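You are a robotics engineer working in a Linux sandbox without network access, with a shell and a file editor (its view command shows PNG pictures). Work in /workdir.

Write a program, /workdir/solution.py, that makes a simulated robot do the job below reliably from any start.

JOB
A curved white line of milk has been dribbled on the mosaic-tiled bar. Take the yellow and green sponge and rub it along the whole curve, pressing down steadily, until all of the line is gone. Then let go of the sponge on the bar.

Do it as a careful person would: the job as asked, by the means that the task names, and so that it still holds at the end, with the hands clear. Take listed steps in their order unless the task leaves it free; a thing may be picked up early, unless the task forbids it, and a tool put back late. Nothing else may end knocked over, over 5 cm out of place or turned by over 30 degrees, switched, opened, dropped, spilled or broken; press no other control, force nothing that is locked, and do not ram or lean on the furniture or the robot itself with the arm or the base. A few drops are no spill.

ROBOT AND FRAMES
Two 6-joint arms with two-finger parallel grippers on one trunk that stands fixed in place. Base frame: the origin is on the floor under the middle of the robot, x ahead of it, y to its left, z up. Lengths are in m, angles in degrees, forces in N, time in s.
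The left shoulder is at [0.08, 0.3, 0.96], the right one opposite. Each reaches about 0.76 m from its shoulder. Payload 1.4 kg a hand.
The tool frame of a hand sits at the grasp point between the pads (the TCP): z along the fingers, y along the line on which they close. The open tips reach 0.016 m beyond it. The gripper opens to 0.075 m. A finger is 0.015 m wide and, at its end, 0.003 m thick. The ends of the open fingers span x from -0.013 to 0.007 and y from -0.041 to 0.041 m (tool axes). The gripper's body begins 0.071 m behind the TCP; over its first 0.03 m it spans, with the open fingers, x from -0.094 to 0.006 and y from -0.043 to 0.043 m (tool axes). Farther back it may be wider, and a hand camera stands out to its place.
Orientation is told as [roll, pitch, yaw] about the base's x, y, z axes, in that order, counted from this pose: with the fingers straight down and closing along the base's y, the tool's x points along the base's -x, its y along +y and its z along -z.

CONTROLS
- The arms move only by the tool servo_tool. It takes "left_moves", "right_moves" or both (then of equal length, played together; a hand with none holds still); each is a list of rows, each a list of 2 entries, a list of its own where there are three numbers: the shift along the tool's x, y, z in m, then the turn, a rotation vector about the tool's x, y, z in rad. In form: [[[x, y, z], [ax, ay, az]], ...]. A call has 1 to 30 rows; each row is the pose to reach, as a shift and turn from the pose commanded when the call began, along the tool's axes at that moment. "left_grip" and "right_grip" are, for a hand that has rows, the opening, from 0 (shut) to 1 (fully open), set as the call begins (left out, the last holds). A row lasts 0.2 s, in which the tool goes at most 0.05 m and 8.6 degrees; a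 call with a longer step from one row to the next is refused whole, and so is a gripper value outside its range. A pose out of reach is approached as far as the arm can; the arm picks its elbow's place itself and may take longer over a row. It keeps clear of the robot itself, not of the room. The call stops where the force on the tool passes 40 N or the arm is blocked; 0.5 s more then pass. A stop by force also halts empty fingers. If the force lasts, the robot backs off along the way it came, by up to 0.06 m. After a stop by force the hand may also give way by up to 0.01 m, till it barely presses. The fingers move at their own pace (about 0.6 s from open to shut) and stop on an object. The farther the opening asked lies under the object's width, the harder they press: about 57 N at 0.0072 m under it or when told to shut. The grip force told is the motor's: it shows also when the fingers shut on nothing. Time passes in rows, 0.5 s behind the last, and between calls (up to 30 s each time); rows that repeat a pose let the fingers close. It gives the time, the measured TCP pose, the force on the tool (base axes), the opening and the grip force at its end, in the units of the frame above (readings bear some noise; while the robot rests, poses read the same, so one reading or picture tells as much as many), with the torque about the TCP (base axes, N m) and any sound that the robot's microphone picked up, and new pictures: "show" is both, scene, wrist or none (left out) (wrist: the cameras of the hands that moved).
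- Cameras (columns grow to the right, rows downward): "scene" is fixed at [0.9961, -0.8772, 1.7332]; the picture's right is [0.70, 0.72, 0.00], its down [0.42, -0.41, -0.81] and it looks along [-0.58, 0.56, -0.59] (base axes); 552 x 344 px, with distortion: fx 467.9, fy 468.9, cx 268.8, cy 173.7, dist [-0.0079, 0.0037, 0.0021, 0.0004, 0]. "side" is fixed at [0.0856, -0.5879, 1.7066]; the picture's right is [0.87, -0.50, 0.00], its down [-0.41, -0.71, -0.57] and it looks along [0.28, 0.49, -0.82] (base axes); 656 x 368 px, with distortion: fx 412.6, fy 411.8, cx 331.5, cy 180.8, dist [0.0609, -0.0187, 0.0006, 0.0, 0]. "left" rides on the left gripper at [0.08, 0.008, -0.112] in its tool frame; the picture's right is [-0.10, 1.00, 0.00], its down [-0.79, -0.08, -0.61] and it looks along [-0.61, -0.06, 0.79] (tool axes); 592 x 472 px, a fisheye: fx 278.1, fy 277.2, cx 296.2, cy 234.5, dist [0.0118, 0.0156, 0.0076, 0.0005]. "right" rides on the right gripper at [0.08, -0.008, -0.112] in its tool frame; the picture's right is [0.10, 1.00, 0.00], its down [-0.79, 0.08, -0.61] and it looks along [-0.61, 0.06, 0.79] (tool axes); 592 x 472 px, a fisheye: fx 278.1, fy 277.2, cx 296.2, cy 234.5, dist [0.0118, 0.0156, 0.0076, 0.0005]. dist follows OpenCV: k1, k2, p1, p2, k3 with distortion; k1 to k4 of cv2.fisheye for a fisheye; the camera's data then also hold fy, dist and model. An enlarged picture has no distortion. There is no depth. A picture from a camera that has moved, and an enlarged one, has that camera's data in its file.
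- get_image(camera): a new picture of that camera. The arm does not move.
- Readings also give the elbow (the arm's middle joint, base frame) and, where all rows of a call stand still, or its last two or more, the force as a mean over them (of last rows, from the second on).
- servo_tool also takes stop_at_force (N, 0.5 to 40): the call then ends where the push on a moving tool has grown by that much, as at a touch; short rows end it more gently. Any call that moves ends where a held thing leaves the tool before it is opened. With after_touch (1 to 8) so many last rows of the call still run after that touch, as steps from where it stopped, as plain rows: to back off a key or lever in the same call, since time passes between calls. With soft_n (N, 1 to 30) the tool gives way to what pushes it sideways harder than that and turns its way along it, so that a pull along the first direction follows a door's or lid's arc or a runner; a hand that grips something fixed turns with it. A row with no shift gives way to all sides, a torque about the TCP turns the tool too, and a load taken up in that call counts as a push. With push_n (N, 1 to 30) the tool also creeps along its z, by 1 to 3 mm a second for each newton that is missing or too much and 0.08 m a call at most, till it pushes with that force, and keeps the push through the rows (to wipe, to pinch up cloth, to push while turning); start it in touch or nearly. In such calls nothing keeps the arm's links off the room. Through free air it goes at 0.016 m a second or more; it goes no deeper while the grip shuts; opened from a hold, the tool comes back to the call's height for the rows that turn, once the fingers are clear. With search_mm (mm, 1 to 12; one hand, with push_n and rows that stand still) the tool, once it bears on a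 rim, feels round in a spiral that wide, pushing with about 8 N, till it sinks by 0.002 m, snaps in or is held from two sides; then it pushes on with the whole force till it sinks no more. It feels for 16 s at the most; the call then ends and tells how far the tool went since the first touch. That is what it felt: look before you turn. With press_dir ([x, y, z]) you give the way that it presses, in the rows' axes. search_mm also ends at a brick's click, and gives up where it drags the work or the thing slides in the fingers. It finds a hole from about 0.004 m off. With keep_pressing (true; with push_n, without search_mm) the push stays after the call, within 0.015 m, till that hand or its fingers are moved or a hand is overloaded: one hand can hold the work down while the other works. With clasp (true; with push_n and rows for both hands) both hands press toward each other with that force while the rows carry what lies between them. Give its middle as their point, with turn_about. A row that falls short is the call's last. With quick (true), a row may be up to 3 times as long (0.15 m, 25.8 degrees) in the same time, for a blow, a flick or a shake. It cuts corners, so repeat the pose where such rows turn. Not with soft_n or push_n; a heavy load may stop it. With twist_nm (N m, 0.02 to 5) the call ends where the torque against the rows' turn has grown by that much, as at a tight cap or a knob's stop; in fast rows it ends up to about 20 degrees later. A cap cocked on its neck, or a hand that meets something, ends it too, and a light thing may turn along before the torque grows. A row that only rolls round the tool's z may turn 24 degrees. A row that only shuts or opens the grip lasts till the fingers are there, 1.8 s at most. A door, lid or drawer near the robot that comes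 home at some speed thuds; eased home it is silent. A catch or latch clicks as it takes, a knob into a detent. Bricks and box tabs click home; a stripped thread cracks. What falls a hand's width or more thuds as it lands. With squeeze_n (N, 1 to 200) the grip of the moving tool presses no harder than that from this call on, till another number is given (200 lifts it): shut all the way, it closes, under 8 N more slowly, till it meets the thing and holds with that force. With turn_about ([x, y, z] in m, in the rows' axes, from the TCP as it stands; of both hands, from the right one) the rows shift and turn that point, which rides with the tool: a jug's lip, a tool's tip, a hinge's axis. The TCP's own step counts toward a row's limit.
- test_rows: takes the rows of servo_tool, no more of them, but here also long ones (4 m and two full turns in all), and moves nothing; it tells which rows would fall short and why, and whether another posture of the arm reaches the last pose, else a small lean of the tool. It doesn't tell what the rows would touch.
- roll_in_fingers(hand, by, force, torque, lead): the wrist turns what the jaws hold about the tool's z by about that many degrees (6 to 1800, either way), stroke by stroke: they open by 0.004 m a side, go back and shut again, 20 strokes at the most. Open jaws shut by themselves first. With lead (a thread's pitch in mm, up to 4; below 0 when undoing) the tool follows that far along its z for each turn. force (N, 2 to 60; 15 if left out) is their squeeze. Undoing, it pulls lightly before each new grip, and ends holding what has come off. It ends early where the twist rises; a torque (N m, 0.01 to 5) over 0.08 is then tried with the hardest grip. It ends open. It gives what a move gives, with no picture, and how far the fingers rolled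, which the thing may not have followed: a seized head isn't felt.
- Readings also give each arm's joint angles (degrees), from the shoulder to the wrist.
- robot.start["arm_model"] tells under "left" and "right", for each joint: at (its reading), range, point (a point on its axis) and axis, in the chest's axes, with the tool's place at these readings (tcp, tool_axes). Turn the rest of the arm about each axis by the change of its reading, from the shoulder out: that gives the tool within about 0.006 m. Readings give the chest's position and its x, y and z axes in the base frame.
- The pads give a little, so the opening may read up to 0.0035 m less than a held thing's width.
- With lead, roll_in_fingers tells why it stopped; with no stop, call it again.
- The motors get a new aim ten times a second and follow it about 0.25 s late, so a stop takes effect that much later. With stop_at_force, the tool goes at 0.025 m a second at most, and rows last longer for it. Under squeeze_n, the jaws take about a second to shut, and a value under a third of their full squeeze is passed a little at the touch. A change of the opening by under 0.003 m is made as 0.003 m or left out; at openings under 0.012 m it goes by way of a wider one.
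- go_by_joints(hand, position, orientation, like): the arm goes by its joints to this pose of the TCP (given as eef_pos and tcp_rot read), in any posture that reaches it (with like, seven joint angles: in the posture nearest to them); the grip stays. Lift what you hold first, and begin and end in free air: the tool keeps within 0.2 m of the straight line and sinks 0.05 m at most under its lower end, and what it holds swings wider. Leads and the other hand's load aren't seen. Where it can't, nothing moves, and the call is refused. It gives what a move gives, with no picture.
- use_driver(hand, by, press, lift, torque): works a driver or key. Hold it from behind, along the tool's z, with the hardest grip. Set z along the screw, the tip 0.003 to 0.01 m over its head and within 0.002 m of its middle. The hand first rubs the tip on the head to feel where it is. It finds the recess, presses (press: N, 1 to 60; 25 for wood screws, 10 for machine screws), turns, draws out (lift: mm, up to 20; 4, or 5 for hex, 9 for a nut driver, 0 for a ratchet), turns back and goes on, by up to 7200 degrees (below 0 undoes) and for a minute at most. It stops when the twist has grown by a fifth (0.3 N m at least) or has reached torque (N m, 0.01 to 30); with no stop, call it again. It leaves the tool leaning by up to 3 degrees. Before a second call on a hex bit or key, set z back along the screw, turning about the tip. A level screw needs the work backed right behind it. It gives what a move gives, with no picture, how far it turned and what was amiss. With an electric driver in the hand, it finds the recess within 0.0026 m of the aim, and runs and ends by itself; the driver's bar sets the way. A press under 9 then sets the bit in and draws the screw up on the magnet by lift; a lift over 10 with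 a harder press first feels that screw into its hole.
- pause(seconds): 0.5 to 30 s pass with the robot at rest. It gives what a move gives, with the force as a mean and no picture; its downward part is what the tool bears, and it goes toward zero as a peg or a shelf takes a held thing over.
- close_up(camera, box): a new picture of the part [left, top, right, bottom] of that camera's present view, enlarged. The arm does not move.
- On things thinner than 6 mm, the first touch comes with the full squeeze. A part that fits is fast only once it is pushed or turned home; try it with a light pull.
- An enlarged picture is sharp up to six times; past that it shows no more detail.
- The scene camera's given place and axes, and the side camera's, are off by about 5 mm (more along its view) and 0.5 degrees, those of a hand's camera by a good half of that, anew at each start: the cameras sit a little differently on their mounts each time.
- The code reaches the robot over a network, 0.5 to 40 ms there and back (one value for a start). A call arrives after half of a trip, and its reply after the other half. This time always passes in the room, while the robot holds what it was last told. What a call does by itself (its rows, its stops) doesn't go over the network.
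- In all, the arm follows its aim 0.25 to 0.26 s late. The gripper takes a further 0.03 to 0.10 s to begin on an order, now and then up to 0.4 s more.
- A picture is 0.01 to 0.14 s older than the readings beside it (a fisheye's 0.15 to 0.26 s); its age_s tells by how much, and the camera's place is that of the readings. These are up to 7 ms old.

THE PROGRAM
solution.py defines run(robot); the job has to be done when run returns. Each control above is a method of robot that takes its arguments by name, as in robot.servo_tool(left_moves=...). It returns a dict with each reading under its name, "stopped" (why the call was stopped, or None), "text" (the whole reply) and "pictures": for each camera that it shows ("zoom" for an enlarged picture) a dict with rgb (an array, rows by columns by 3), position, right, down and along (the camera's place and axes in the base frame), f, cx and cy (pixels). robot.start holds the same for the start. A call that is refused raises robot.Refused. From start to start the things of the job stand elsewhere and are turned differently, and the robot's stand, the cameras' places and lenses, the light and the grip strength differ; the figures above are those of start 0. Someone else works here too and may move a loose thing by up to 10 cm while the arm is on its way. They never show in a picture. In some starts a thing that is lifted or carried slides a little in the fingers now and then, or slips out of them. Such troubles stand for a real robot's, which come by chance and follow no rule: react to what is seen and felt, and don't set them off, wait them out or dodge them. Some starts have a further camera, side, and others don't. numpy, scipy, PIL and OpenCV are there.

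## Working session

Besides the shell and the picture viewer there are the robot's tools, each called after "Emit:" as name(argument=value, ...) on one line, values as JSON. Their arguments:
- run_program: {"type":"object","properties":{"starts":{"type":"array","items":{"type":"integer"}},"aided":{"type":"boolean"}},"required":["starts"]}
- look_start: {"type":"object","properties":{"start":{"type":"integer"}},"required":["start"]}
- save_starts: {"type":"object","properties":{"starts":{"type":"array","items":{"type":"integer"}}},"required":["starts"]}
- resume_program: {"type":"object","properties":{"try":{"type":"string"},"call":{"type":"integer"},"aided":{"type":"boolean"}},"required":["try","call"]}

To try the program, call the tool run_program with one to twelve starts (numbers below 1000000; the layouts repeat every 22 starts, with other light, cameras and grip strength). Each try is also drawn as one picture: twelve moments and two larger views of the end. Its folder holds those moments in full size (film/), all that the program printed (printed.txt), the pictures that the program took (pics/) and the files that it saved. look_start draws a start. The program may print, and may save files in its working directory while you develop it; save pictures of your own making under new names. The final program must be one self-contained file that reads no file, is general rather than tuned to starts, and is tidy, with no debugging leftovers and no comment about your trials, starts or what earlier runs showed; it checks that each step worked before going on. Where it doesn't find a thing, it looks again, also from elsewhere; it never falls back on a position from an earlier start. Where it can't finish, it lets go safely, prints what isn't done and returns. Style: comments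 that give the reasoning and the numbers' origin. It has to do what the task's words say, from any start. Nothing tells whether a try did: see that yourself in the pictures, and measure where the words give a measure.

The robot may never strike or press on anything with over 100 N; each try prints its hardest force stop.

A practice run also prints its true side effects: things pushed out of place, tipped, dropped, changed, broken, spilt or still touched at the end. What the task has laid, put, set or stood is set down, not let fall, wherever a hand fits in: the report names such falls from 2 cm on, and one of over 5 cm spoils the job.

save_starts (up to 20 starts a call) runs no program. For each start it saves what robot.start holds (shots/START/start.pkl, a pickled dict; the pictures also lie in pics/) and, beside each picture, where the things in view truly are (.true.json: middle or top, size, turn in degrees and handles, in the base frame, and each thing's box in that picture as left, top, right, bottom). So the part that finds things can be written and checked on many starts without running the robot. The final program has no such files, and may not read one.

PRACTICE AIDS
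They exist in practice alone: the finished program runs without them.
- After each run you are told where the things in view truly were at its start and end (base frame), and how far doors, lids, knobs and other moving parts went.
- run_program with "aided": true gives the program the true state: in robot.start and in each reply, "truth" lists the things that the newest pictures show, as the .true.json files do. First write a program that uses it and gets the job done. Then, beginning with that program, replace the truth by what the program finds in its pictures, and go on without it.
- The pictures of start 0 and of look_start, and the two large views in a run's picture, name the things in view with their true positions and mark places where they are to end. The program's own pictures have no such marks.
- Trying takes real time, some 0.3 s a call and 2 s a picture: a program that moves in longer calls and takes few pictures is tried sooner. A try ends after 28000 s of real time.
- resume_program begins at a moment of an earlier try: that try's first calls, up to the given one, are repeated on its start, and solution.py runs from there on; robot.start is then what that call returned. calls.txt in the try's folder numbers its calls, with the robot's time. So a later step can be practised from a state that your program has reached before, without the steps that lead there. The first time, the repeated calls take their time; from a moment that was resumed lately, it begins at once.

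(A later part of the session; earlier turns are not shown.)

View /workdir/v/a.png

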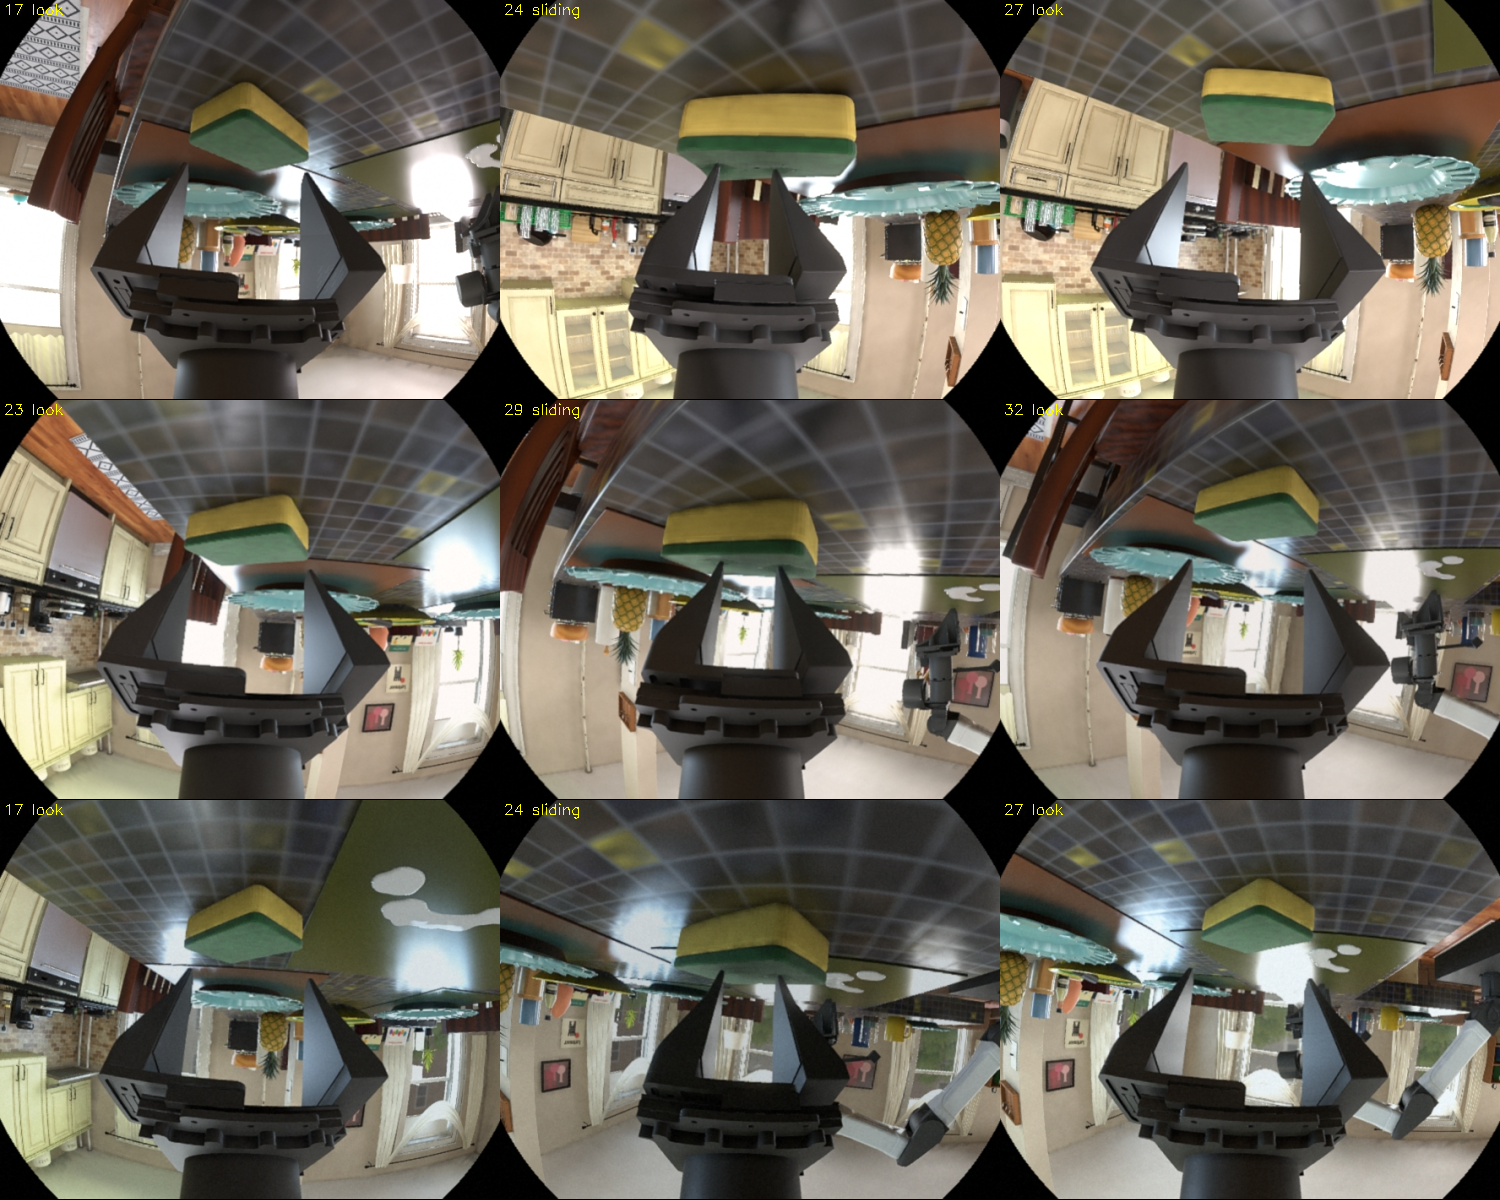

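```bash
cd /workdir && cat build.sh && wc -l src/*.py && cat src/a_head.py src/b_kin.py
```

```text
cd /workdir; cat src/a_head.py src/b_kin.py src/c_see.py src/c_things.py src/d_arm.py src/e_job.py src/z_debug.py > solution.py; python3 -c "import solution"
   60 src/a_head.py
  105 src/b_kin.py
  187 src/c_see.py
  153 src/c_things.py
  140 src/d_arm.py
  371 src/e_job.py
   19 src/z_debug.py
 1035 total
"""Wipe a curved line of milk off the bar with the sponge, then put the sponge down.

The milk lies on a loose placemat, so one hand pins the mat while the other rubs.
The arms are soft and their readings are degrees off, so every hand picture is
first levelled on the bar's tile grid, and the strokes allow for the arm's give.
"""
import copy

import cv2
import numpy as np
from scipy import ndimage, optimize
from scipy.sparse import csgraph
from scipy.spatial.transform import Rotation, Slerp

# Sizes of the furniture and the things, in m. Their places are found anew each time.
BAR_Z = 0.913                 # top of the tiles
MAT_Z = BAR_Z + 0.003         # top of a placemat
TILE = 0.025                  # pitch of the mosaic
SPONGE = np.array([0.09, 0.06])
SPONGE_TOP = BAR_Z + 0.032
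PAD = 0.008                   # the green scouring layer on top of the yellow foam
CORNER = 0.007                # radius of the sponge's corners
WORK_AREA = ((0.6, 0.0), 0.5)     # middle and half side of the square that the hands can reach

# The gripper and the arm's links, from the data sheet and robot.start["arm_model"].
TIP = 0.016                   # fingertips beyond the TCP
TIP_DROP = 0.017              # a leaning fingertip's lowest corner below the TCP
CAMERA = np.array([0.08, 0.0, -0.112])              # tool axes
TURRET = {"left": np.array([0.06, 0.3, 0.96]), "right": np.array([0.06, -0.3, 0.96])}
SHOULDER, UPPER_ARM, FOREARM, WRIST = 0.02, 0.264, 0.2523, 0.0738
WRIST_TO_TCP = np.array([0.0433, 0.0, 0.1666])      # tool axes
FOREARM_KINK = np.radians(13.8)                     # elbow reading of the straight arm
# Degrees: turret, shoulder, elbow bend, wrist pitch, wrist yaw, roll. They lie a few
# degrees inside the true ends, and keep the elbow from locking straight.
JOINT_LOW = np.radians([-140, -80, 14, -85, -80, -113])
JOINT_HIGH = np.radians([140, 110, 150, 85, 80, 113])
STIFFNESS = np.array([80, 80, 80, 20, 10, 10])      # N m / rad, from the give under load

# Handling.
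TIP_GAP = 0.010               # tips over the bar at the grip. Past mid-height the foam rolls out of
                              # the fingers; much lower, they would scrape when it is pressed flat.
GRIP_Z = BAR_Z + TIP_GAP + TIP_DROP
HOVER = 0.052                 # above the grip: the tips pass 0.03 m over the sponge
CARRY = 0.018                 # low, so that a sponge that slips out has nowhere to fall
SQUEEZE = 12                  # N; beds the fingers in the foam without folding it
RUB_FORCE = 5                 # N, asked for; the joints' friction adds about 2 N
RUB_LOAD = 7
FRICTION = 1.1                # wet sponge on the mat
PIN_FORCE = 12                # N; well over the drag of the sponge on the mat
LEANS = np.radians([20, 25, 30, 35, 40, 45])        # past 45 the hand camera nears the bar
LANES = (0, 0, 0.012, -0.012, 0, -0.012, 0.012, 0)  # m beside the line, one per stroke

UP = np.array([0.0, 0.0, 1.0])
FINGERS_DOWN = np.diag([-1.0, 1.0, -1.0])


class Unfinished(Exception):
    """The job cannot go on; the message says what is left undone."""


# ---------------------------------------------------------------- kinematics

def at(xy, z):
    return np.array([xy[0], xy[1], z])


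def heading(angle):
    return np.array([np.cos(angle), np.sin(angle), 0.0])


def skew(angle):
    """An angle between two lines, which have no front and back: within a quarter turn."""
    return (angle + np.pi / 2) % np.pi - np.pi / 2


def turn(rotvec):
    return Rotation.from_rotvec(rotvec).as_matrix()


def attitude(yaw, lean):
    """Tool axes with the fingers leaning towards `yaw`; they still close level."""
    return turn(yaw * UP) @ turn([0, -lean, 0]) @ FINGERS_DOWN


def bearing(side, point):
    """Direction from an arm's turret to a point."""
    return np.arctan2(point[1] - TURRET[side][1], point[0] - TURRET[side][0])


def forward(side, q):
    """TCP pose for joint angles (rad, in the order of JOINT_LOW)."""
    out = heading(q[0])
    angles = np.cumsum([q[1], q[2], q[3] + FOREARM_KINK])
    links = [np.sin(a) * out + np.cos(a) * UP for a in angles]
    wrist = TURRET[side] + SHOULDER * out + np.dot([UPPER_ARM, FOREARM, WRIST], links)
    axes = Rotation.from_euler("ZY", [q[0], angles[2]]) * Rotation.from_euler("XZ", [-q[4], q[5]])
    return wrist + axes.apply(WRIST_TO_TCP), axes.as_matrix()


def inverse(side, position, axes):
    """Joint angles (elbow up) for a TCP pose, or None if it is out of reach."""
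    wrist = position - axes @ WRIST_TO_TCP - TURRET[side]
    turret = np.arctan2(wrist[1], wrist[0])
    local = turn(-turret * UP) @ axes
    pitch = np.arctan2(local[0, 2], local[2, 2]) % (2 * np.pi)
    out = np.hypot(wrist[0], wrist[1]) - SHOULDER - WRIST * np.sin(pitch)
    up = wrist[2] - WRIST * np.cos(pitch)
    cosine = (out ** 2 + up ** 2 - UPPER_ARM ** 2 - FOREARM ** 2) / (2 * UPPER_ARM * FOREARM)
    if abs(cosine) > 1:
        return None
    bend = np.arccos(cosine)
    shoulder = np.arctan2(out, up) - np.arctan2(FOREARM * np.sin(bend), UPPER_ARM + FOREARM * cosine)
    return np.array([turret, shoulder, bend, pitch - shoulder - bend - FOREARM_KINK,
                     np.arcsin(local[1, 2]), np.arctan2(local[1, 0], local[1, 1])])


def reachable(side, position, axes):
    q = inverse(side, position, axes)
    return q is not None and bool(np.all(q >= JOINT_LOW) and np.all(q <= JOINT_HIGH))


def pulled_in(side, position, axes):
    """The position, drawn towards the turret as far as the arm's reach demands."""
    inward = -heading(bearing(side, position))
    for short in np.arange(0, 0.15, 0.003):
        if reachable(side, position + short * inward, axes):
            return position + short * inward
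    return position


def loaded(side, position, axes, force):
    """The command under which the soft joints come to rest at this pose while the bar
    pushes with `force` on the underside of the sponge."""
    q = inverse(side, position, axes)
    contact = axes.T @ ((BAR_Z - GRIP_Z) * UP)
    moved = [forward(side, q + step) for step in 1e-5 * np.vstack([np.zeros(6), np.eye(6)])]
    points = np.array([p + a @ contact for p, a in moved])
    torques = (points[1:] - points[0]) / 1e-5 @ force
    return forward(side, np.clip(q - torques / STIFFNESS, JOINT_LOW, JOINT_HIGH))


def route(side, start, goal):
    """Poses along the straight line between two poses. Yaw and lean change evenly,
    so a held thing stays level; stretches beyond the joints' ends are bridged in
    joint space, because the controller ends a call at the first row out of reach."""
    ends = [Rotation.from_matrix(axes @ FINGERS_DOWN).as_euler("xyz") for _, axes in (start, goal)]
    # The roll cannot pass the turret's side, so yaw is counted from the bearing.
    for angles, (position, _) in zip(ends, (start, goal)):
        away = bearing(side, position)
        angles[2] = away + (angles[2] - away + np.pi) % (2 * np.pi) - np.pi
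    count = int(np.ceil(max(np.linalg.norm(goal[0] - start[0]) / 0.01,
                            np.abs(ends[1] - ends[0]).max() / 0.04, 1)))
    shares = np.linspace(0, 1, count + 1)
    poses = [(start[0] + s * (goal[0] - start[0]),
              Rotation.from_euler("xyz", ends[0] + s * (ends[1] - ends[0])).as_matrix() @ FINGERS_DOWN)
             for s in shares]
    joints = {i: inverse(side, *pose) for i, pose in enumerate(poses)
              if i in (0, count) or reachable(side, *pose)}
    known = [i for i, q in joints.items() if q is not None]
    for i in range(1, count):
        if i not in known and known:
            poses[i] = forward(side, [np.interp(i, known, q) for q in zip(*map(joints.get, known))])
    return poses[1:]
```

```bash
cd /workdir && cat src/c_see.py
```

```text
# ---------------------------------------------------------------- cameras

class View:
    """A picture together with its camera."""

    def __init__(self, picture):
        self.rgb = picture["rgb"]
        self.position = np.array(picture["position"], float)
        self.axes = np.array([picture[key] for key in ("right", "down", "along")], float)
        self.focal = np.array([picture["f"], picture.get("fy", picture["f"])])
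        self.centre = np.array([picture["cx"], picture["cy"]])
        self.dist = np.array(picture.get("dist", np.zeros(5)), float)
        self.fisheye = picture.get("model") == "fisheye"
        self.free = np.ones(self.rgb.shape[:2], np.uint8)    # pixels that show the room
        if self.fisheye:
            self.free &= self.rgb.max(axis=2) > 0
            rows, columns = np.indices(self.free.shape)
            self.free &= np.hypot(columns - self.centre[0], rows - self.centre[1]) < 1.1 * self.focal[0]

    def project(self, points):
        x, y, z = np.moveaxis((points - self.position) @ self.axes.T, -1, 0)
        k = self.dist
        if self.fisheye:
            radius = np.hypot(x, y) + 1e-12
            angle = np.arctan2(radius, z)
            scale = angle * np.polyval([k[3], k[2], k[1], k[0], 1], angle ** 2) / radius
            plane = [x * scale, y * scale]
        else:
            x, y = x / np.maximum(z, 1e-3), y / np.maximum(z, 1e-3)
            r2 = np.minimum(x * x + y * y, 2)    # the polynomial folds back far outside the picture
            scale = np.polyval([k[4], k[1], k[0], 1], r2)
            plane = [x * scale + 2 * k[2] * x * y + k[3] * (r2 + 2 * x * x),
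                     y * scale + 2 * k[3] * x * y + k[2] * (r2 + 2 * y * y)]
        return np.stack(plane, axis=-1) * self.focal + self.centre

    def rays(self, pixels):
        """Unit rays of a fisheye's pixels in the base frame."""
        plane = (pixels - self.centre) / self.focal
        radius = np.linalg.norm(plane, axis=1, keepdims=True) + 1e-12
        angle = radius
        for _ in range(6):
            angle = radius / np.polyval(np.append(self.dist[3::-1], 1), angle ** 2)
        return np.hstack([plane / radius * np.sin(angle), np.cos(angle)]) @ self.axes

    def corrected(self, tilt, rise, pivot):
        """The same picture with its camera turned about a point and raised."""
        view = copy.copy(self)
        view.axes = self.axes @ tilt.T
        view.position = pivot + tilt @ (self.position - pivot) + rise * UP
        return view

    def hide_hand(self, position, axes, width):
        """Mask out the fingers and the gripper's body (data sheet, grown by 4 mm)."""
        half = width / 2
        parts = [[(x, s * y, z) for x, y, z in [(0.011, half - 0.004, 0.02), (0.011, half + 0.008, 0.02),
                                                (-0.017, half - 0.004, 0.02), (0.011, half + 0.03, -0.05),
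                                                (0.011, half - 0.004, -0.071), (-0.06, half - 0.004, -0.05)]]
                 for s in (-1, 1)]
        parts.append([(x, y, z) for x in (-0.094, 0.011) for y in (-0.06, 0.06) for z in (-0.065, -0.2)])
        for corners in map(np.array, parts):
            # Straight edges bend in a fisheye, so they are projected point by point.
            edges = np.linspace(corners[:, None], corners[None], 6).reshape(-1, 3)
            outline = cv2.convexHull(self.project(position + edges @ axes.T).astype(np.int32))
            cv2.fillConvexPoly(self.free, outline, 0)


class Map:
    """What a view shows of a level plane, redrawn as a square seen from above."""

    def __init__(self, view, z, middle, half, cell):
        self.view, self.z, self.cell = view, z, cell
        self.origin = np.array(middle[:2]) - half
        steps = np.arange(int(2 * half / cell)) * cell
        self.xy = np.stack(np.meshgrid(steps, steps), axis=-1) + self.origin
        pixels = view.project(np.dstack([self.xy, np.full(self.xy.shape[:2], z)])).astype(np.float32)
        self.rgb = cv2.remap(view.rgb, pixels, None, cv2.INTER_LINEAR,
                             borderMode=cv2.BORDER_REPLICATE).astype(np.float32)
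        self.seen = cv2.remap(view.free, pixels, None, cv2.INTER_NEAREST) > 0

    def blur(self, image, metres):
        return cv2.GaussianBlur(image.astype(np.float32), (0, 0), metres / self.cell)

    def morph(self, image, operation, metres):
        size = 2 * int(round(metres / self.cell / 2)) + 1
        disc = cv2.getStructuringElement(cv2.MORPH_ELLIPSE, (size, size))
        if image.dtype == bool:
            return cv2.morphologyEx(image.astype(np.uint8), operation, disc) > 0
        return cv2.morphologyEx(image, operation, disc)

    def patches(self, mask, smallest, largest=np.inf):
        """The mask's connected parts whose area (m^2) lies between the bounds."""
        labels, _ = ndimage.label(mask)
        areas = np.bincount(labels.ravel()) * self.cell ** 2
        return [labels == i for i in range(1, len(areas)) if smallest <= areas[i] <= largest]

    def cells(self, xy):
        return (np.asarray(xy) - self.origin) / self.cell

    def distance(self, points):
        """Each cell's distance (m) from the nearest of the points."""
        empty = np.ones(self.seen.shape, bool)
        columns, rows = np.clip(self.cells(points).round().astype(int), 0, len(empty) - 1).T
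        empty[rows, columns] = False
        return ndimage.distance_transform_edt(empty) * self.cell


def colour_ratios(rgb):
    """log(green / red) and log(green / blue): colour without brightness."""
    red, green, blue = np.moveaxis(np.log(cv2.GaussianBlur(rgb.astype(np.float32), (0, 0), 1) + 5), -1, 0)
    return green - red, green - blue


def is_tiled(rgb):
    """The mosaic is dark grey; floor, chairs, mats and sponge are coloured, the rug is light."""
    over_red, over_blue = colour_ratios(rgb)
    grey = (np.abs(over_red) < 0.2) & (np.abs(over_blue) < 0.3) & (rgb.min(axis=2) < 170)
    return ndimage.minimum_filter(grey, 7)


def edge_tilt(view, mask):
    """The turn that puts a hand camera right, by the edges in the mask, or None. The
    tile joints and most other edges in the room run along the base's axes, so the plane
    through the camera and an edge must contain one of the three."""
    grey = np.log(cv2.GaussianBlur(view.rgb.mean(axis=2).astype(np.float32), (0, 0), 0.9) + 15)
    gx, gy = cv2.Scharr(grey, -1, 1, 0) / 32, cv2.Scharr(grey, -1, 0, 1) / 32
    xx, xy, yy = (cv2.GaussianBlur(product, (0, 0), 2) for product in (gx * gx, gx * gy, gy * gy))
    strength = np.hypot(xx - yy, 2 * xy)
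    rows, columns = np.nonzero((strength > 0.75 * (xx + yy)) & (strength > 0.007 ** 2) & mask
                               & (cv2.erode(view.free, np.ones((9, 9), np.uint8), borderValue=0) > 0))
    if len(rows) < 1500:
        return None
    across = 0.5 * np.arctan2(2 * xy, xx - yy)[rows, columns]
    pixels, step = np.column_stack([columns, rows]), np.column_stack([-np.sin(across), np.cos(across)])
    normals = np.cross(view.rays(pixels - step / 2), view.rays(pixels + step / 2))
    normals /= np.linalg.norm(normals, axis=1, keepdims=True)
    # An edge seen end on fits its axis whatever its direction in the picture.
    lever = np.sqrt(np.maximum(1 - view.rays(pixels) ** 2, 0.1))
    tilt, each = np.eye(3), np.arange(len(rows))
    # The tolerance shrinks from the readings' worst error to the edges' own scatter.
    for tolerance in np.radians(np.geomspace(7, 1.2, 30)):
        turned = normals @ tilt.T
        family = np.abs(turned / lever).argmin(axis=1)
        miss = turned[each, family] / lever[each, family]
        slope = np.cross(turned, np.eye(3)[family]) / lever[each, family, None]
        weighted = slope * np.exp(-0.5 * (miss / tolerance) ** 2)[:, None]
        tilt = turn(-1.5 * np.linalg.solve(weighted.T @ slope + np.eye(3), weighted.T @ miss)) @ tilt
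    return tilt if Rotation.from_matrix(tilt).magnitude() < np.radians(12) else None


def grid_fit(view):
    """Refine a nearly level view until the joints lie on a grid of the tiles' pitch.
    Returns the joints' coherence (0 to 1), the extra turn and the camera's extra height."""
    height = view.position[2] - BAR_Z
    # The room shows best above the fingers, about 0.3 rad over the picture's middle.
    ray = view.axes[2] - 0.3 * view.axes[1]
    middle = view.position + ray * height / max(-ray[2], 0.5)
    plane = Map(view, BAR_Z, middle, np.clip(1.5 * height, 0.15, 0.3), 0.001)
    grey = plane.blur(np.log(plane.rgb.mean(axis=2) + 15), 0.0015)
    usable = plane.morph(plane.seen, cv2.MORPH_ERODE, 0.008) & is_tiled(plane.rgb)
    families = []
    for axis in (0, 1):
        # Joints are bright ridges; the cap keeps a few strong edges from outvoting them.
        ridge = -cv2.Sobel(grey, -1, 2 - 2 * axis, 2 * axis) / 4
        crest = usable & (ridge > 0.003) & (ridge == ndimage.maximum_filter1d(ridge, 9, axis=1 - axis))
        rays = np.column_stack([plane.xy[crest] - view.position[:2], np.full(crest.sum(), -height)])
        families.append((rays, np.minimum(ridge[crest], 0.015)))

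    def coherence(change):
        """change: a turn in degrees and a rise in units of 2 mm."""
        tilt, total = turn(np.radians(change[:3])), 0
        for axis, (rays, weights) in enumerate(families):
            turned = rays @ tilt.T
            place = turned[:, axis] / -turned[:, 2] * (height + 0.002 * change[3])
            # The 3 keeps less than 0.2 m of joints, which would fit any grid, from counting.
            total += abs(weights @ np.exp(2j * np.pi * place / TILE)) / (weights.sum() + 3)
        return total / 2

    def cost(change):
        # The first guess is good to a degree or two, the height readings to a centimetre.
        return -np.log(coherence(change) + 1e-3) + np.sum((change / [8, 8, 8, 25]) ** 2)

    start = min((np.array([0, 0, 0, rise]) for rise in np.arange(-10, 10.1, 0.5)), key=cost)
    best = optimize.minimize(cost, start, method="Nelder-Mead", options=dict(
        initial_simplex=np.vstack([start, start + 0.5 * np.eye(4)]), xatol=0.02, fatol=1e-4)).x
    return coherence(best), turn(np.radians(best[:3])), 0.002 * best[3]
```

```bash
cd /workdir && cat src/c_things.py
```

```text
# ---------------------------------------------------------------- finding things

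def pad_patches(plane):
    """Candidates for the sponge's green pad. Olive mats lack its excess over red, turquoise
    plates that over blue. Both ratios are 0.4 from above, but sheen halves them at a slant
    and the cameras' colour cast adds up to 0.08, so several levels are tried."""
    greenness = np.minimum(*colour_ratios(plane.rgb))
    for level in (0.1, 0.15, 0.21):
        green = plane.morph((greenness > level) & plane.seen, cv2.MORPH_CLOSE, 0.005)
        green = plane.morph(green, cv2.MORPH_OPEN, 0.008)
        yield from map(ndimage.binary_fill_holes, plane.patches(green, 0.45 * SPONGE.prod(), 2.5 * SPONGE.prod()))


def find_sponge(view, middle, half, by_size=False):
    """(middle of the top, yaw of the long side) of the sponge lying green side up, or
    None. From close by, its known size tells its distance better than the bar's plane."""
    plane = Map(view, SPONGE_TOP, middle, half, max(0.001, half / 200))
    clear = plane.morph(plane.seen, cv2.MORPH_ERODE, 0.004)
    foot, height = view.position[:2], view.position[2] - SPONGE_TOP
    angles = np.radians(np.arange(0, 360, 10))
    extent = np.abs(np.column_stack([np.cos(angles), np.sin(angles)])) @ (SPONGE / 2 - CORNER) + CORNER

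    def gaps(guess, outline):
        """How far each point lies outside the pad's silhouette for a guess (x, y, yaw,
        scale): the rounded top plus the lower rim, which seems shifted to the camera.
        The divisor undoes the map's stretching of edges that are seen at a slant."""
        normals = np.column_stack([np.cos(angles + guess[2]), np.sin(angles + guess[2])])
        top = normals @ (guess[:2] - foot) + guess[3] * extent
        support = np.maximum(top, top * height / (height + PAD))
        return (((outline - foot) @ normals.T - support) / np.hypot(1, support / height)).max(axis=1)

    found = []
    for patch in pad_patches(plane):
        outline = plane.xy[patch & ~ndimage.binary_erosion(patch) & clear]
        if len(outline) * plane.cell < SPONGE.sum():     # less than half of the rim shows
            continue
        fit = min((optimize.least_squares(gaps, [*plane.xy[patch].mean(axis=0), yaw, 1], args=(outline,),
                                          loss="cauchy", f_scale=0.001, x_scale=[1, 1, 25, 25])
                   for yaw in np.radians([0, 45, 90, 135])), key=lambda result: result.cost)
        scatter = np.percentile(np.abs(fit.fun), 75)
        debug("sponge fit", fit.x, scatter)
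        if scatter < 0.003 and abs(fit.x[3] - 1) < 0.2:
            found.append((scatter + 0.01 * abs(fit.x[3] - 1), fit.x))
    if not found:
        return None
    x, y, yaw, scale = min(found, key=lambda item: item[0])[1]
    top = np.array([x, y, SPONGE_TOP])
    return (view.position + (top - view.position) / scale if by_size else top), yaw


def white_patches(plane):
    """Mask of what looks like milk: colourless, brighter than its surroundings, narrower
    than 0.06 m and sharply outlined. Glare fades out softly, joints are too thin, and
    white things below the bar show against the reddish floor."""
    white = plane.morph(plane.blur(plane.rgb.min(axis=2), 0.001), cv2.MORPH_OPEN, 0.009)
    over = white - plane.morph(white, cv2.MORPH_OPEN, 0.06)
    step = plane.morph(white, cv2.MORPH_GRADIENT, 0.008)
    over_red, over_blue = colour_ratios(plane.rgb)
    colourless = np.maximum(np.abs(over_red), np.abs(over_blue)) < 0.16
    near_floor = plane.morph((over_red < -0.25) & plane.seen, cv2.MORPH_DILATE, 0.016)
    inside = plane.morph(plane.seen, cv2.MORPH_ERODE, 0.006)
    mask = np.zeros(white.shape, bool)
    # Sheen lifts the ground unevenly, so every level is tried for an outline.
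    for level in range(90, 250, 10):
        for patch in plane.patches((white > level) & (over > 10) & plane.seen, 1.2e-4, 0.02):
            rim = patch & ~ndimage.binary_erosion(patch)
            contrast = np.median(over[patch])
            if (contrast > 25 and inside[rim].mean() > 0.7 and colourless[patch].mean() > 0.7
                    and near_floor[rim].mean() < 0.15 and np.percentile(step[rim], 15) > max(0.55 * contrast, 20)):
                mask |= patch
    return mask


def agreed_milk(views):
    """Points of the milk, or None. Only what lies on the bar falls on the same place
    in different views; white arm links, furniture below and highlights do not."""
    planes = [Map(view, MAT_Z, *WORK_AREA, 0.002) for view in views]
    plane, masks = planes[0], [white_patches(plane) for plane in planes]
    # The cameras disagree by up to 0.015 m; the same growth joins stray drops to the line.
    votes = sum(plane.morph(mask, cv2.MORPH_DILATE, 0.03).astype(int) for mask in masks)
    white = np.sum(masks, axis=0)
    regions = plane.patches(votes >= 2, 0.003)
    if not regions:
        return None
    return plane.xy[max(regions, key=lambda region: white[region].sum()) & (white > 0)]


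def milk_near(view, rough, within):
    """Points of the white patches that lie around the points `rough`, or None."""
    plane = Map(view, MAT_Z, rough.mean(axis=0), np.ptp(rough, axis=0).max() / 2 + within + 0.06, 0.0015)
    close = plane.distance(rough) < within
    patches = [patch for patch in plane.patches(white_patches(plane), 1e-4) if close[patch].any()]
    return plane.xy[np.any(patches, axis=0)] if patches else None


def mat_outline(views, milk):
    """Convex outline of the olive placemat under the milk, or None if there is none.
    Glare bleaches parts of it, but other parts in each view."""
    points = []
    for view in views:
        plane = Map(view, MAT_Z, milk.mean(axis=0), 0.4, 0.003)
        over_red, over_blue = colour_ratios(plane.rgb)
        # A single yellow tile must not bridge to anything else.
        olive = plane.morph((np.abs(over_red - 0.03) < 0.14) & (over_blue > 0.27) & plane.seen,
                            cv2.MORPH_OPEN, 1.3 * TILE)
        close = plane.distance(milk) < 0.03
        points += [plane.xy[patch] for patch in plane.patches(olive, 0.004) if close[patch].any()]
    return cv2.convexHull(np.vstack(points).astype(np.float32)) if points else None


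def depth_inside(outline, point):
    return cv2.pointPolygonTest(outline, (float(point[0]), float(point[1])), True)


def milk_left(view, milk, mat):
    """Points of what is left around the wiped line. Even a thin film has a sharp rim,
    which a band-pass of a few mm brings out while it ignores the mat's sheen."""
    plane = Map(view, MAT_Z, milk.mean(axis=0), np.ptp(milk, axis=0).max() / 2 + 0.08, 0.001)
    distance = plane.distance(milk)
    region = distance < 0.006
    if mat is not None:
        inside = cv2.fillConvexPoly(np.zeros(region.shape, np.uint8), plane.cells(mat).astype(np.int32), 1)
        region |= plane.morph(inside > 0, cv2.MORPH_ERODE, 0.04) & (distance < 0.06)
    white = plane.rgb.min(axis=2)
    rim = plane.blur(white, 0.0015) - plane.blur(white, 0.004)
    region &= plane.morph(plane.seen, cv2.MORPH_ERODE, 0.016)
    debug("rim", np.percentile(rim[region], [50, 99, 99.9, 100]), (region & (distance < 0.002)).sum() / (distance < 0.002).sum())
    specks = plane.patches((rim > 4) & region, 1.2e-5)
    return plane.xy[np.any(specks, axis=0)] if specks else None


def centre_line(points):
    """Evenly spaced points from end to end of a curved band, run out 0.015 m past both
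    ends so that the sponge passes right over them."""
    points = np.unique(np.round(points / 0.004), axis=0) * 0.004
    gaps = np.linalg.norm(points[:, None] - points, axis=2)
    # Long hops cost extra, so ways follow the band and only jump the gaps between drops.
    graph = gaps * np.where(gaps < 0.01, 1, 1 + gaps / 0.05)
    end = csgraph.dijkstra(graph, indices=0).argmax()
    along = csgraph.dijkstra(graph, indices=end)
    slices = (along / 0.015).astype(int)
    knots = np.array([points[slices == i].mean(axis=0) for i in np.unique(slices)])
    if len(knots) < 3:       # a lone speck: rub across it
        knots = points.mean(axis=0) + np.outer([-1, 0, 1], [0, 0.01])
    knots[1:-1] = (knots[:-2] + 2 * knots[1:-1] + knots[2:]) / 4
    ends = [tip + 0.015 * (tip - inner) / np.linalg.norm(tip - inner)
            for tip, inner in ((knots[0], knots[2]), (knots[-1], knots[-3]))]
    knots = np.vstack([ends[0], knots, ends[1]])
    length = np.append(0, np.cumsum(np.linalg.norm(np.diff(knots, axis=0), axis=1)))
    steps = np.linspace(0, length[-1], int(length[-1] / 0.006) + 2)
    return np.column_stack([np.interp(steps, length, column) for column in knots.T])
```

```bash
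cd /workdir && cat src/d_arm.py src/z_debug.py
```

```text
# ---------------------------------------------------------------- arms

class Arm:
    """One arm. Poses are (position, axes). Rows count from the commanded pose, which
    the robot does not report, so it is tracked here."""

    def __init__(self, robot, side):
        self.robot, self.side = robot, side
        self.tilt, self.rise = np.eye(3), 0.0    # true pose less read pose, from the tiles
        self.note(robot.start)
        self.command = self.read

    def note(self, reply):
        angles = reply[f"{self.side}_tcp_rot"]
        self.read = (np.array(reply[f"{self.side}_eef_pos"]),
                     Rotation.from_euler("xyz", angles, degrees=True).as_matrix() @ FINGERS_DOWN)
        self.force = np.array(reply[f"{self.side}_ft_force"])
        self.width = reply[f"{self.side}_grip_width"]

    @property
    def pose(self):
        """Best knowledge of where the tool truly is."""
        return self.read[0] + self.rise * UP, self.tilt @ self.read[1]

    def as_read(self, position, axes):
        return position - self.rise * UP, self.tilt.T @ axes

    def play(self, poses, grip=None, push=None, **options):
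        """Command one row per pose; True if the call ran to its end."""
        origin, axes = self.command
        options[f"{self.side}_moves"] = [
            [(axes.T @ (p - origin)).tolist(), Rotation.from_matrix(axes.T @ a).as_rotvec().tolist()]
            for p, a in poses]
        if grip is not None:
            options[f"{self.side}_grip"] = grip
        if push is not None:
            options.update(push_n=push, press_dir=(axes.T @ -UP).tolist())
        reply = self.robot.servo_tool(**options)
        self.note(reply)
        complete = not reply["stopped"] and "out of reach" not in reply["text"]
        if not complete: debug("incomplete", self.side, reply["stopped"], [l for l in reply["text"].split("\n") if not l.startswith(("left_", "right_", "clock", "chest", "left joints", "right joints"))], reply[f"{self.side}_joint angles"] if f"{self.side}_joint angles" in reply else list(reply))
        self.command = poses[-1] if complete else self.read
        return complete

    def follow(self, poses, speed, **options):
        """Run through closely spaced poses at `speed` (m/s). A row lasts 0.2 s and may
        turn 8.6 degrees; 0.12 rad stays under that. A call takes 30 rows."""
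        poses = [self.command] + list(poses)
        places = np.array([p for p, _ in poses])
        turns = Rotation.from_matrix([a for _, a in poses])
        cost = np.maximum(np.linalg.norm(np.diff(places, axis=0), axis=1) / (0.2 * speed),
                          (turns[:-1].inv() * turns[1:]).magnitude() / 0.12)
        clock = np.append(0, np.cumsum(cost + 1e-6))
        ticks = np.linspace(0, clock[-1], int(np.ceil(clock[-1])) + 1)[1:]
        rows = list(zip(np.transpose([np.interp(ticks, clock, c) for c in places.T]),
                        Slerp(clock, turns)(ticks).as_matrix()))
        return all(self.play(rows[i:i + 30], **options) for i in range(0, len(rows), 30))

    def move(self, position, axes, speed=0.15, **options):
        """Go through free air to a true pose."""
        goal = self.as_read(position, axes)
        goal = pulled_in(self.side, *goal), goal[1]
        return self.follow(route(self.side, self.command, goal), speed, **options)

    def nudge(self, position, axes, speed=0.05):
        """A short move that also makes up for how far the tool now rests off its command."""
        position, axes = self.as_read(position, axes)
        goal = self.command[0] + position - self.read[0], axes @ self.read[1].T @ self.command[1]
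        return self.follow(route(self.side, self.command, goal), speed)

    def can_reach(self, position, axes):
        return reachable(self.side, *self.as_read(position, axes))

    def set_grip(self, opening, **options):
        self.play([self.command] * 2, grip=opening, **options)

    def press(self, force, rows, **options):
        """Sink until the tool pushes down with this force (0.003 m a row through air)."""
        return self.play([self.command] * rows, push=force, **options)

    def rise_to(self, z, tolerance):
        """Bring the read height up to z after pressing. The command has crept an unknown
        way down, so its height is taken from the readings again once the tool is free."""
        for _ in range(8):
            missing = z - self.read[0][2]
            if missing < tolerance:
                break
            self.follow([(self.command[0] + max(missing, 2 * tolerance) * UP, self.command[1])], 0.06)
        self.command = at(self.command[0], self.read[0][2]), self.command[1]

    def picture(self):
        """The hand camera's view at rest, in read coordinates, with the hand masked out."""
        self.note(self.robot.pause(seconds=0.5))
        view = View(self.robot.get_image(camera=self.side)["pictures"][self.side])
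        view.hide_hand(*self.read, self.width)
        return view

    def look(self):
        """A view that is levelled on the room and the tiles; this also renews what is
        known of the tool's true tilt and height."""
        view, tcp = self.picture(), self.read[0]

        def refine(tilt, rise):
            trial = view.corrected(tilt, rise, tcp)
            coherence, extra, higher = grid_fit(trial)
            tilt = extra @ tilt
            return coherence, tilt, trial.position[2] + higher - view.corrected(tilt, 0, tcp).position[2]

        # A chair's slanted back can mislead the room's edges, a small patch of tiles
        # their own, and the last tilt changes with the posture: the grid picks the best.
        guesses = [edge_tilt(view, True), edge_tilt(view, is_tiled(view.rgb)), self.tilt]
        fits = [refine(guess, self.rise) for guess in guesses if guess is not None]
        coherence, tilt, rise = refine(*max(fits, key=lambda fit: fit[0])[1:])
        if coherence > 0.25:     # chance alone gives about 0.1
            self.tilt, self.rise = tilt, rise
        debug("raw", tcp, self.tilt, self.rise, view=view, raw=True)
        debug("look", self.side, Rotation.from_matrix(self.tilt).as_rotvec(degrees=True), self.rise, coherence, view=view.corrected(self.tilt, self.rise, tcp))
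        return view.corrected(self.tilt, self.rise, tcp)

    def park(self):
        """Up on its own side, with the bar's near half in view above the fingers."""
        position, axes = self.pose
        if position[2] < 1.0:    # may start beside the bar and below its top
            self.move(at(position, 1.0), axes)
        outward = np.sign(TURRET[self.side][1])
        return self.move(np.array([0.33, 0.3 * outward, 1.15]), attitude(-0.3 * outward, 0.68))

    def look_at(self, point, height=0.2, swing=0.0):
        """Look as steeply as the arm can, which shows the least glare. The point comes
        0.25 rad past the fingers' lean, in the middle of the picture's free part."""
        yaw = bearing(self.side, point) + swing
        for lean in np.radians(np.arange(15, 50, 3)):
            axes = attitude(yaw, lean)
            camera = at(point, BAR_Z + height) - height * np.tan(lean + 0.25) * heading(yaw)
            if self.can_reach(camera - axes @ CAMERA, axes):
                break
        self.move(camera - axes @ CAMERA, axes)
        return self.look()




import pickle
_LOG=[]
def debug(tag,*a,view=None,raw=False):
    _LOG.append((tag,a,None if view is None else dict(view.__dict__)))
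    if not raw:
        with np.printoptions(precision=4,suppress=True,linewidth=200), open('debug.txt','a') as f:
            print(len(_LOG)-1,tag,*[np.round(x,4) if isinstance(x,float) else x for x in a],file=f)
_run=run
def run(robot):
    try: _run(robot)
    finally:
        for c in ('scene','side'):
            if c in robot.start['pictures']:
                try:
                    v=View(robot.get_image(camera=c)['pictures'][c]); debug('end '+c,view=v)
                except Exception as e: print(e)
        pickle.dump(_LOG,open('log.pkl','wb'))
```

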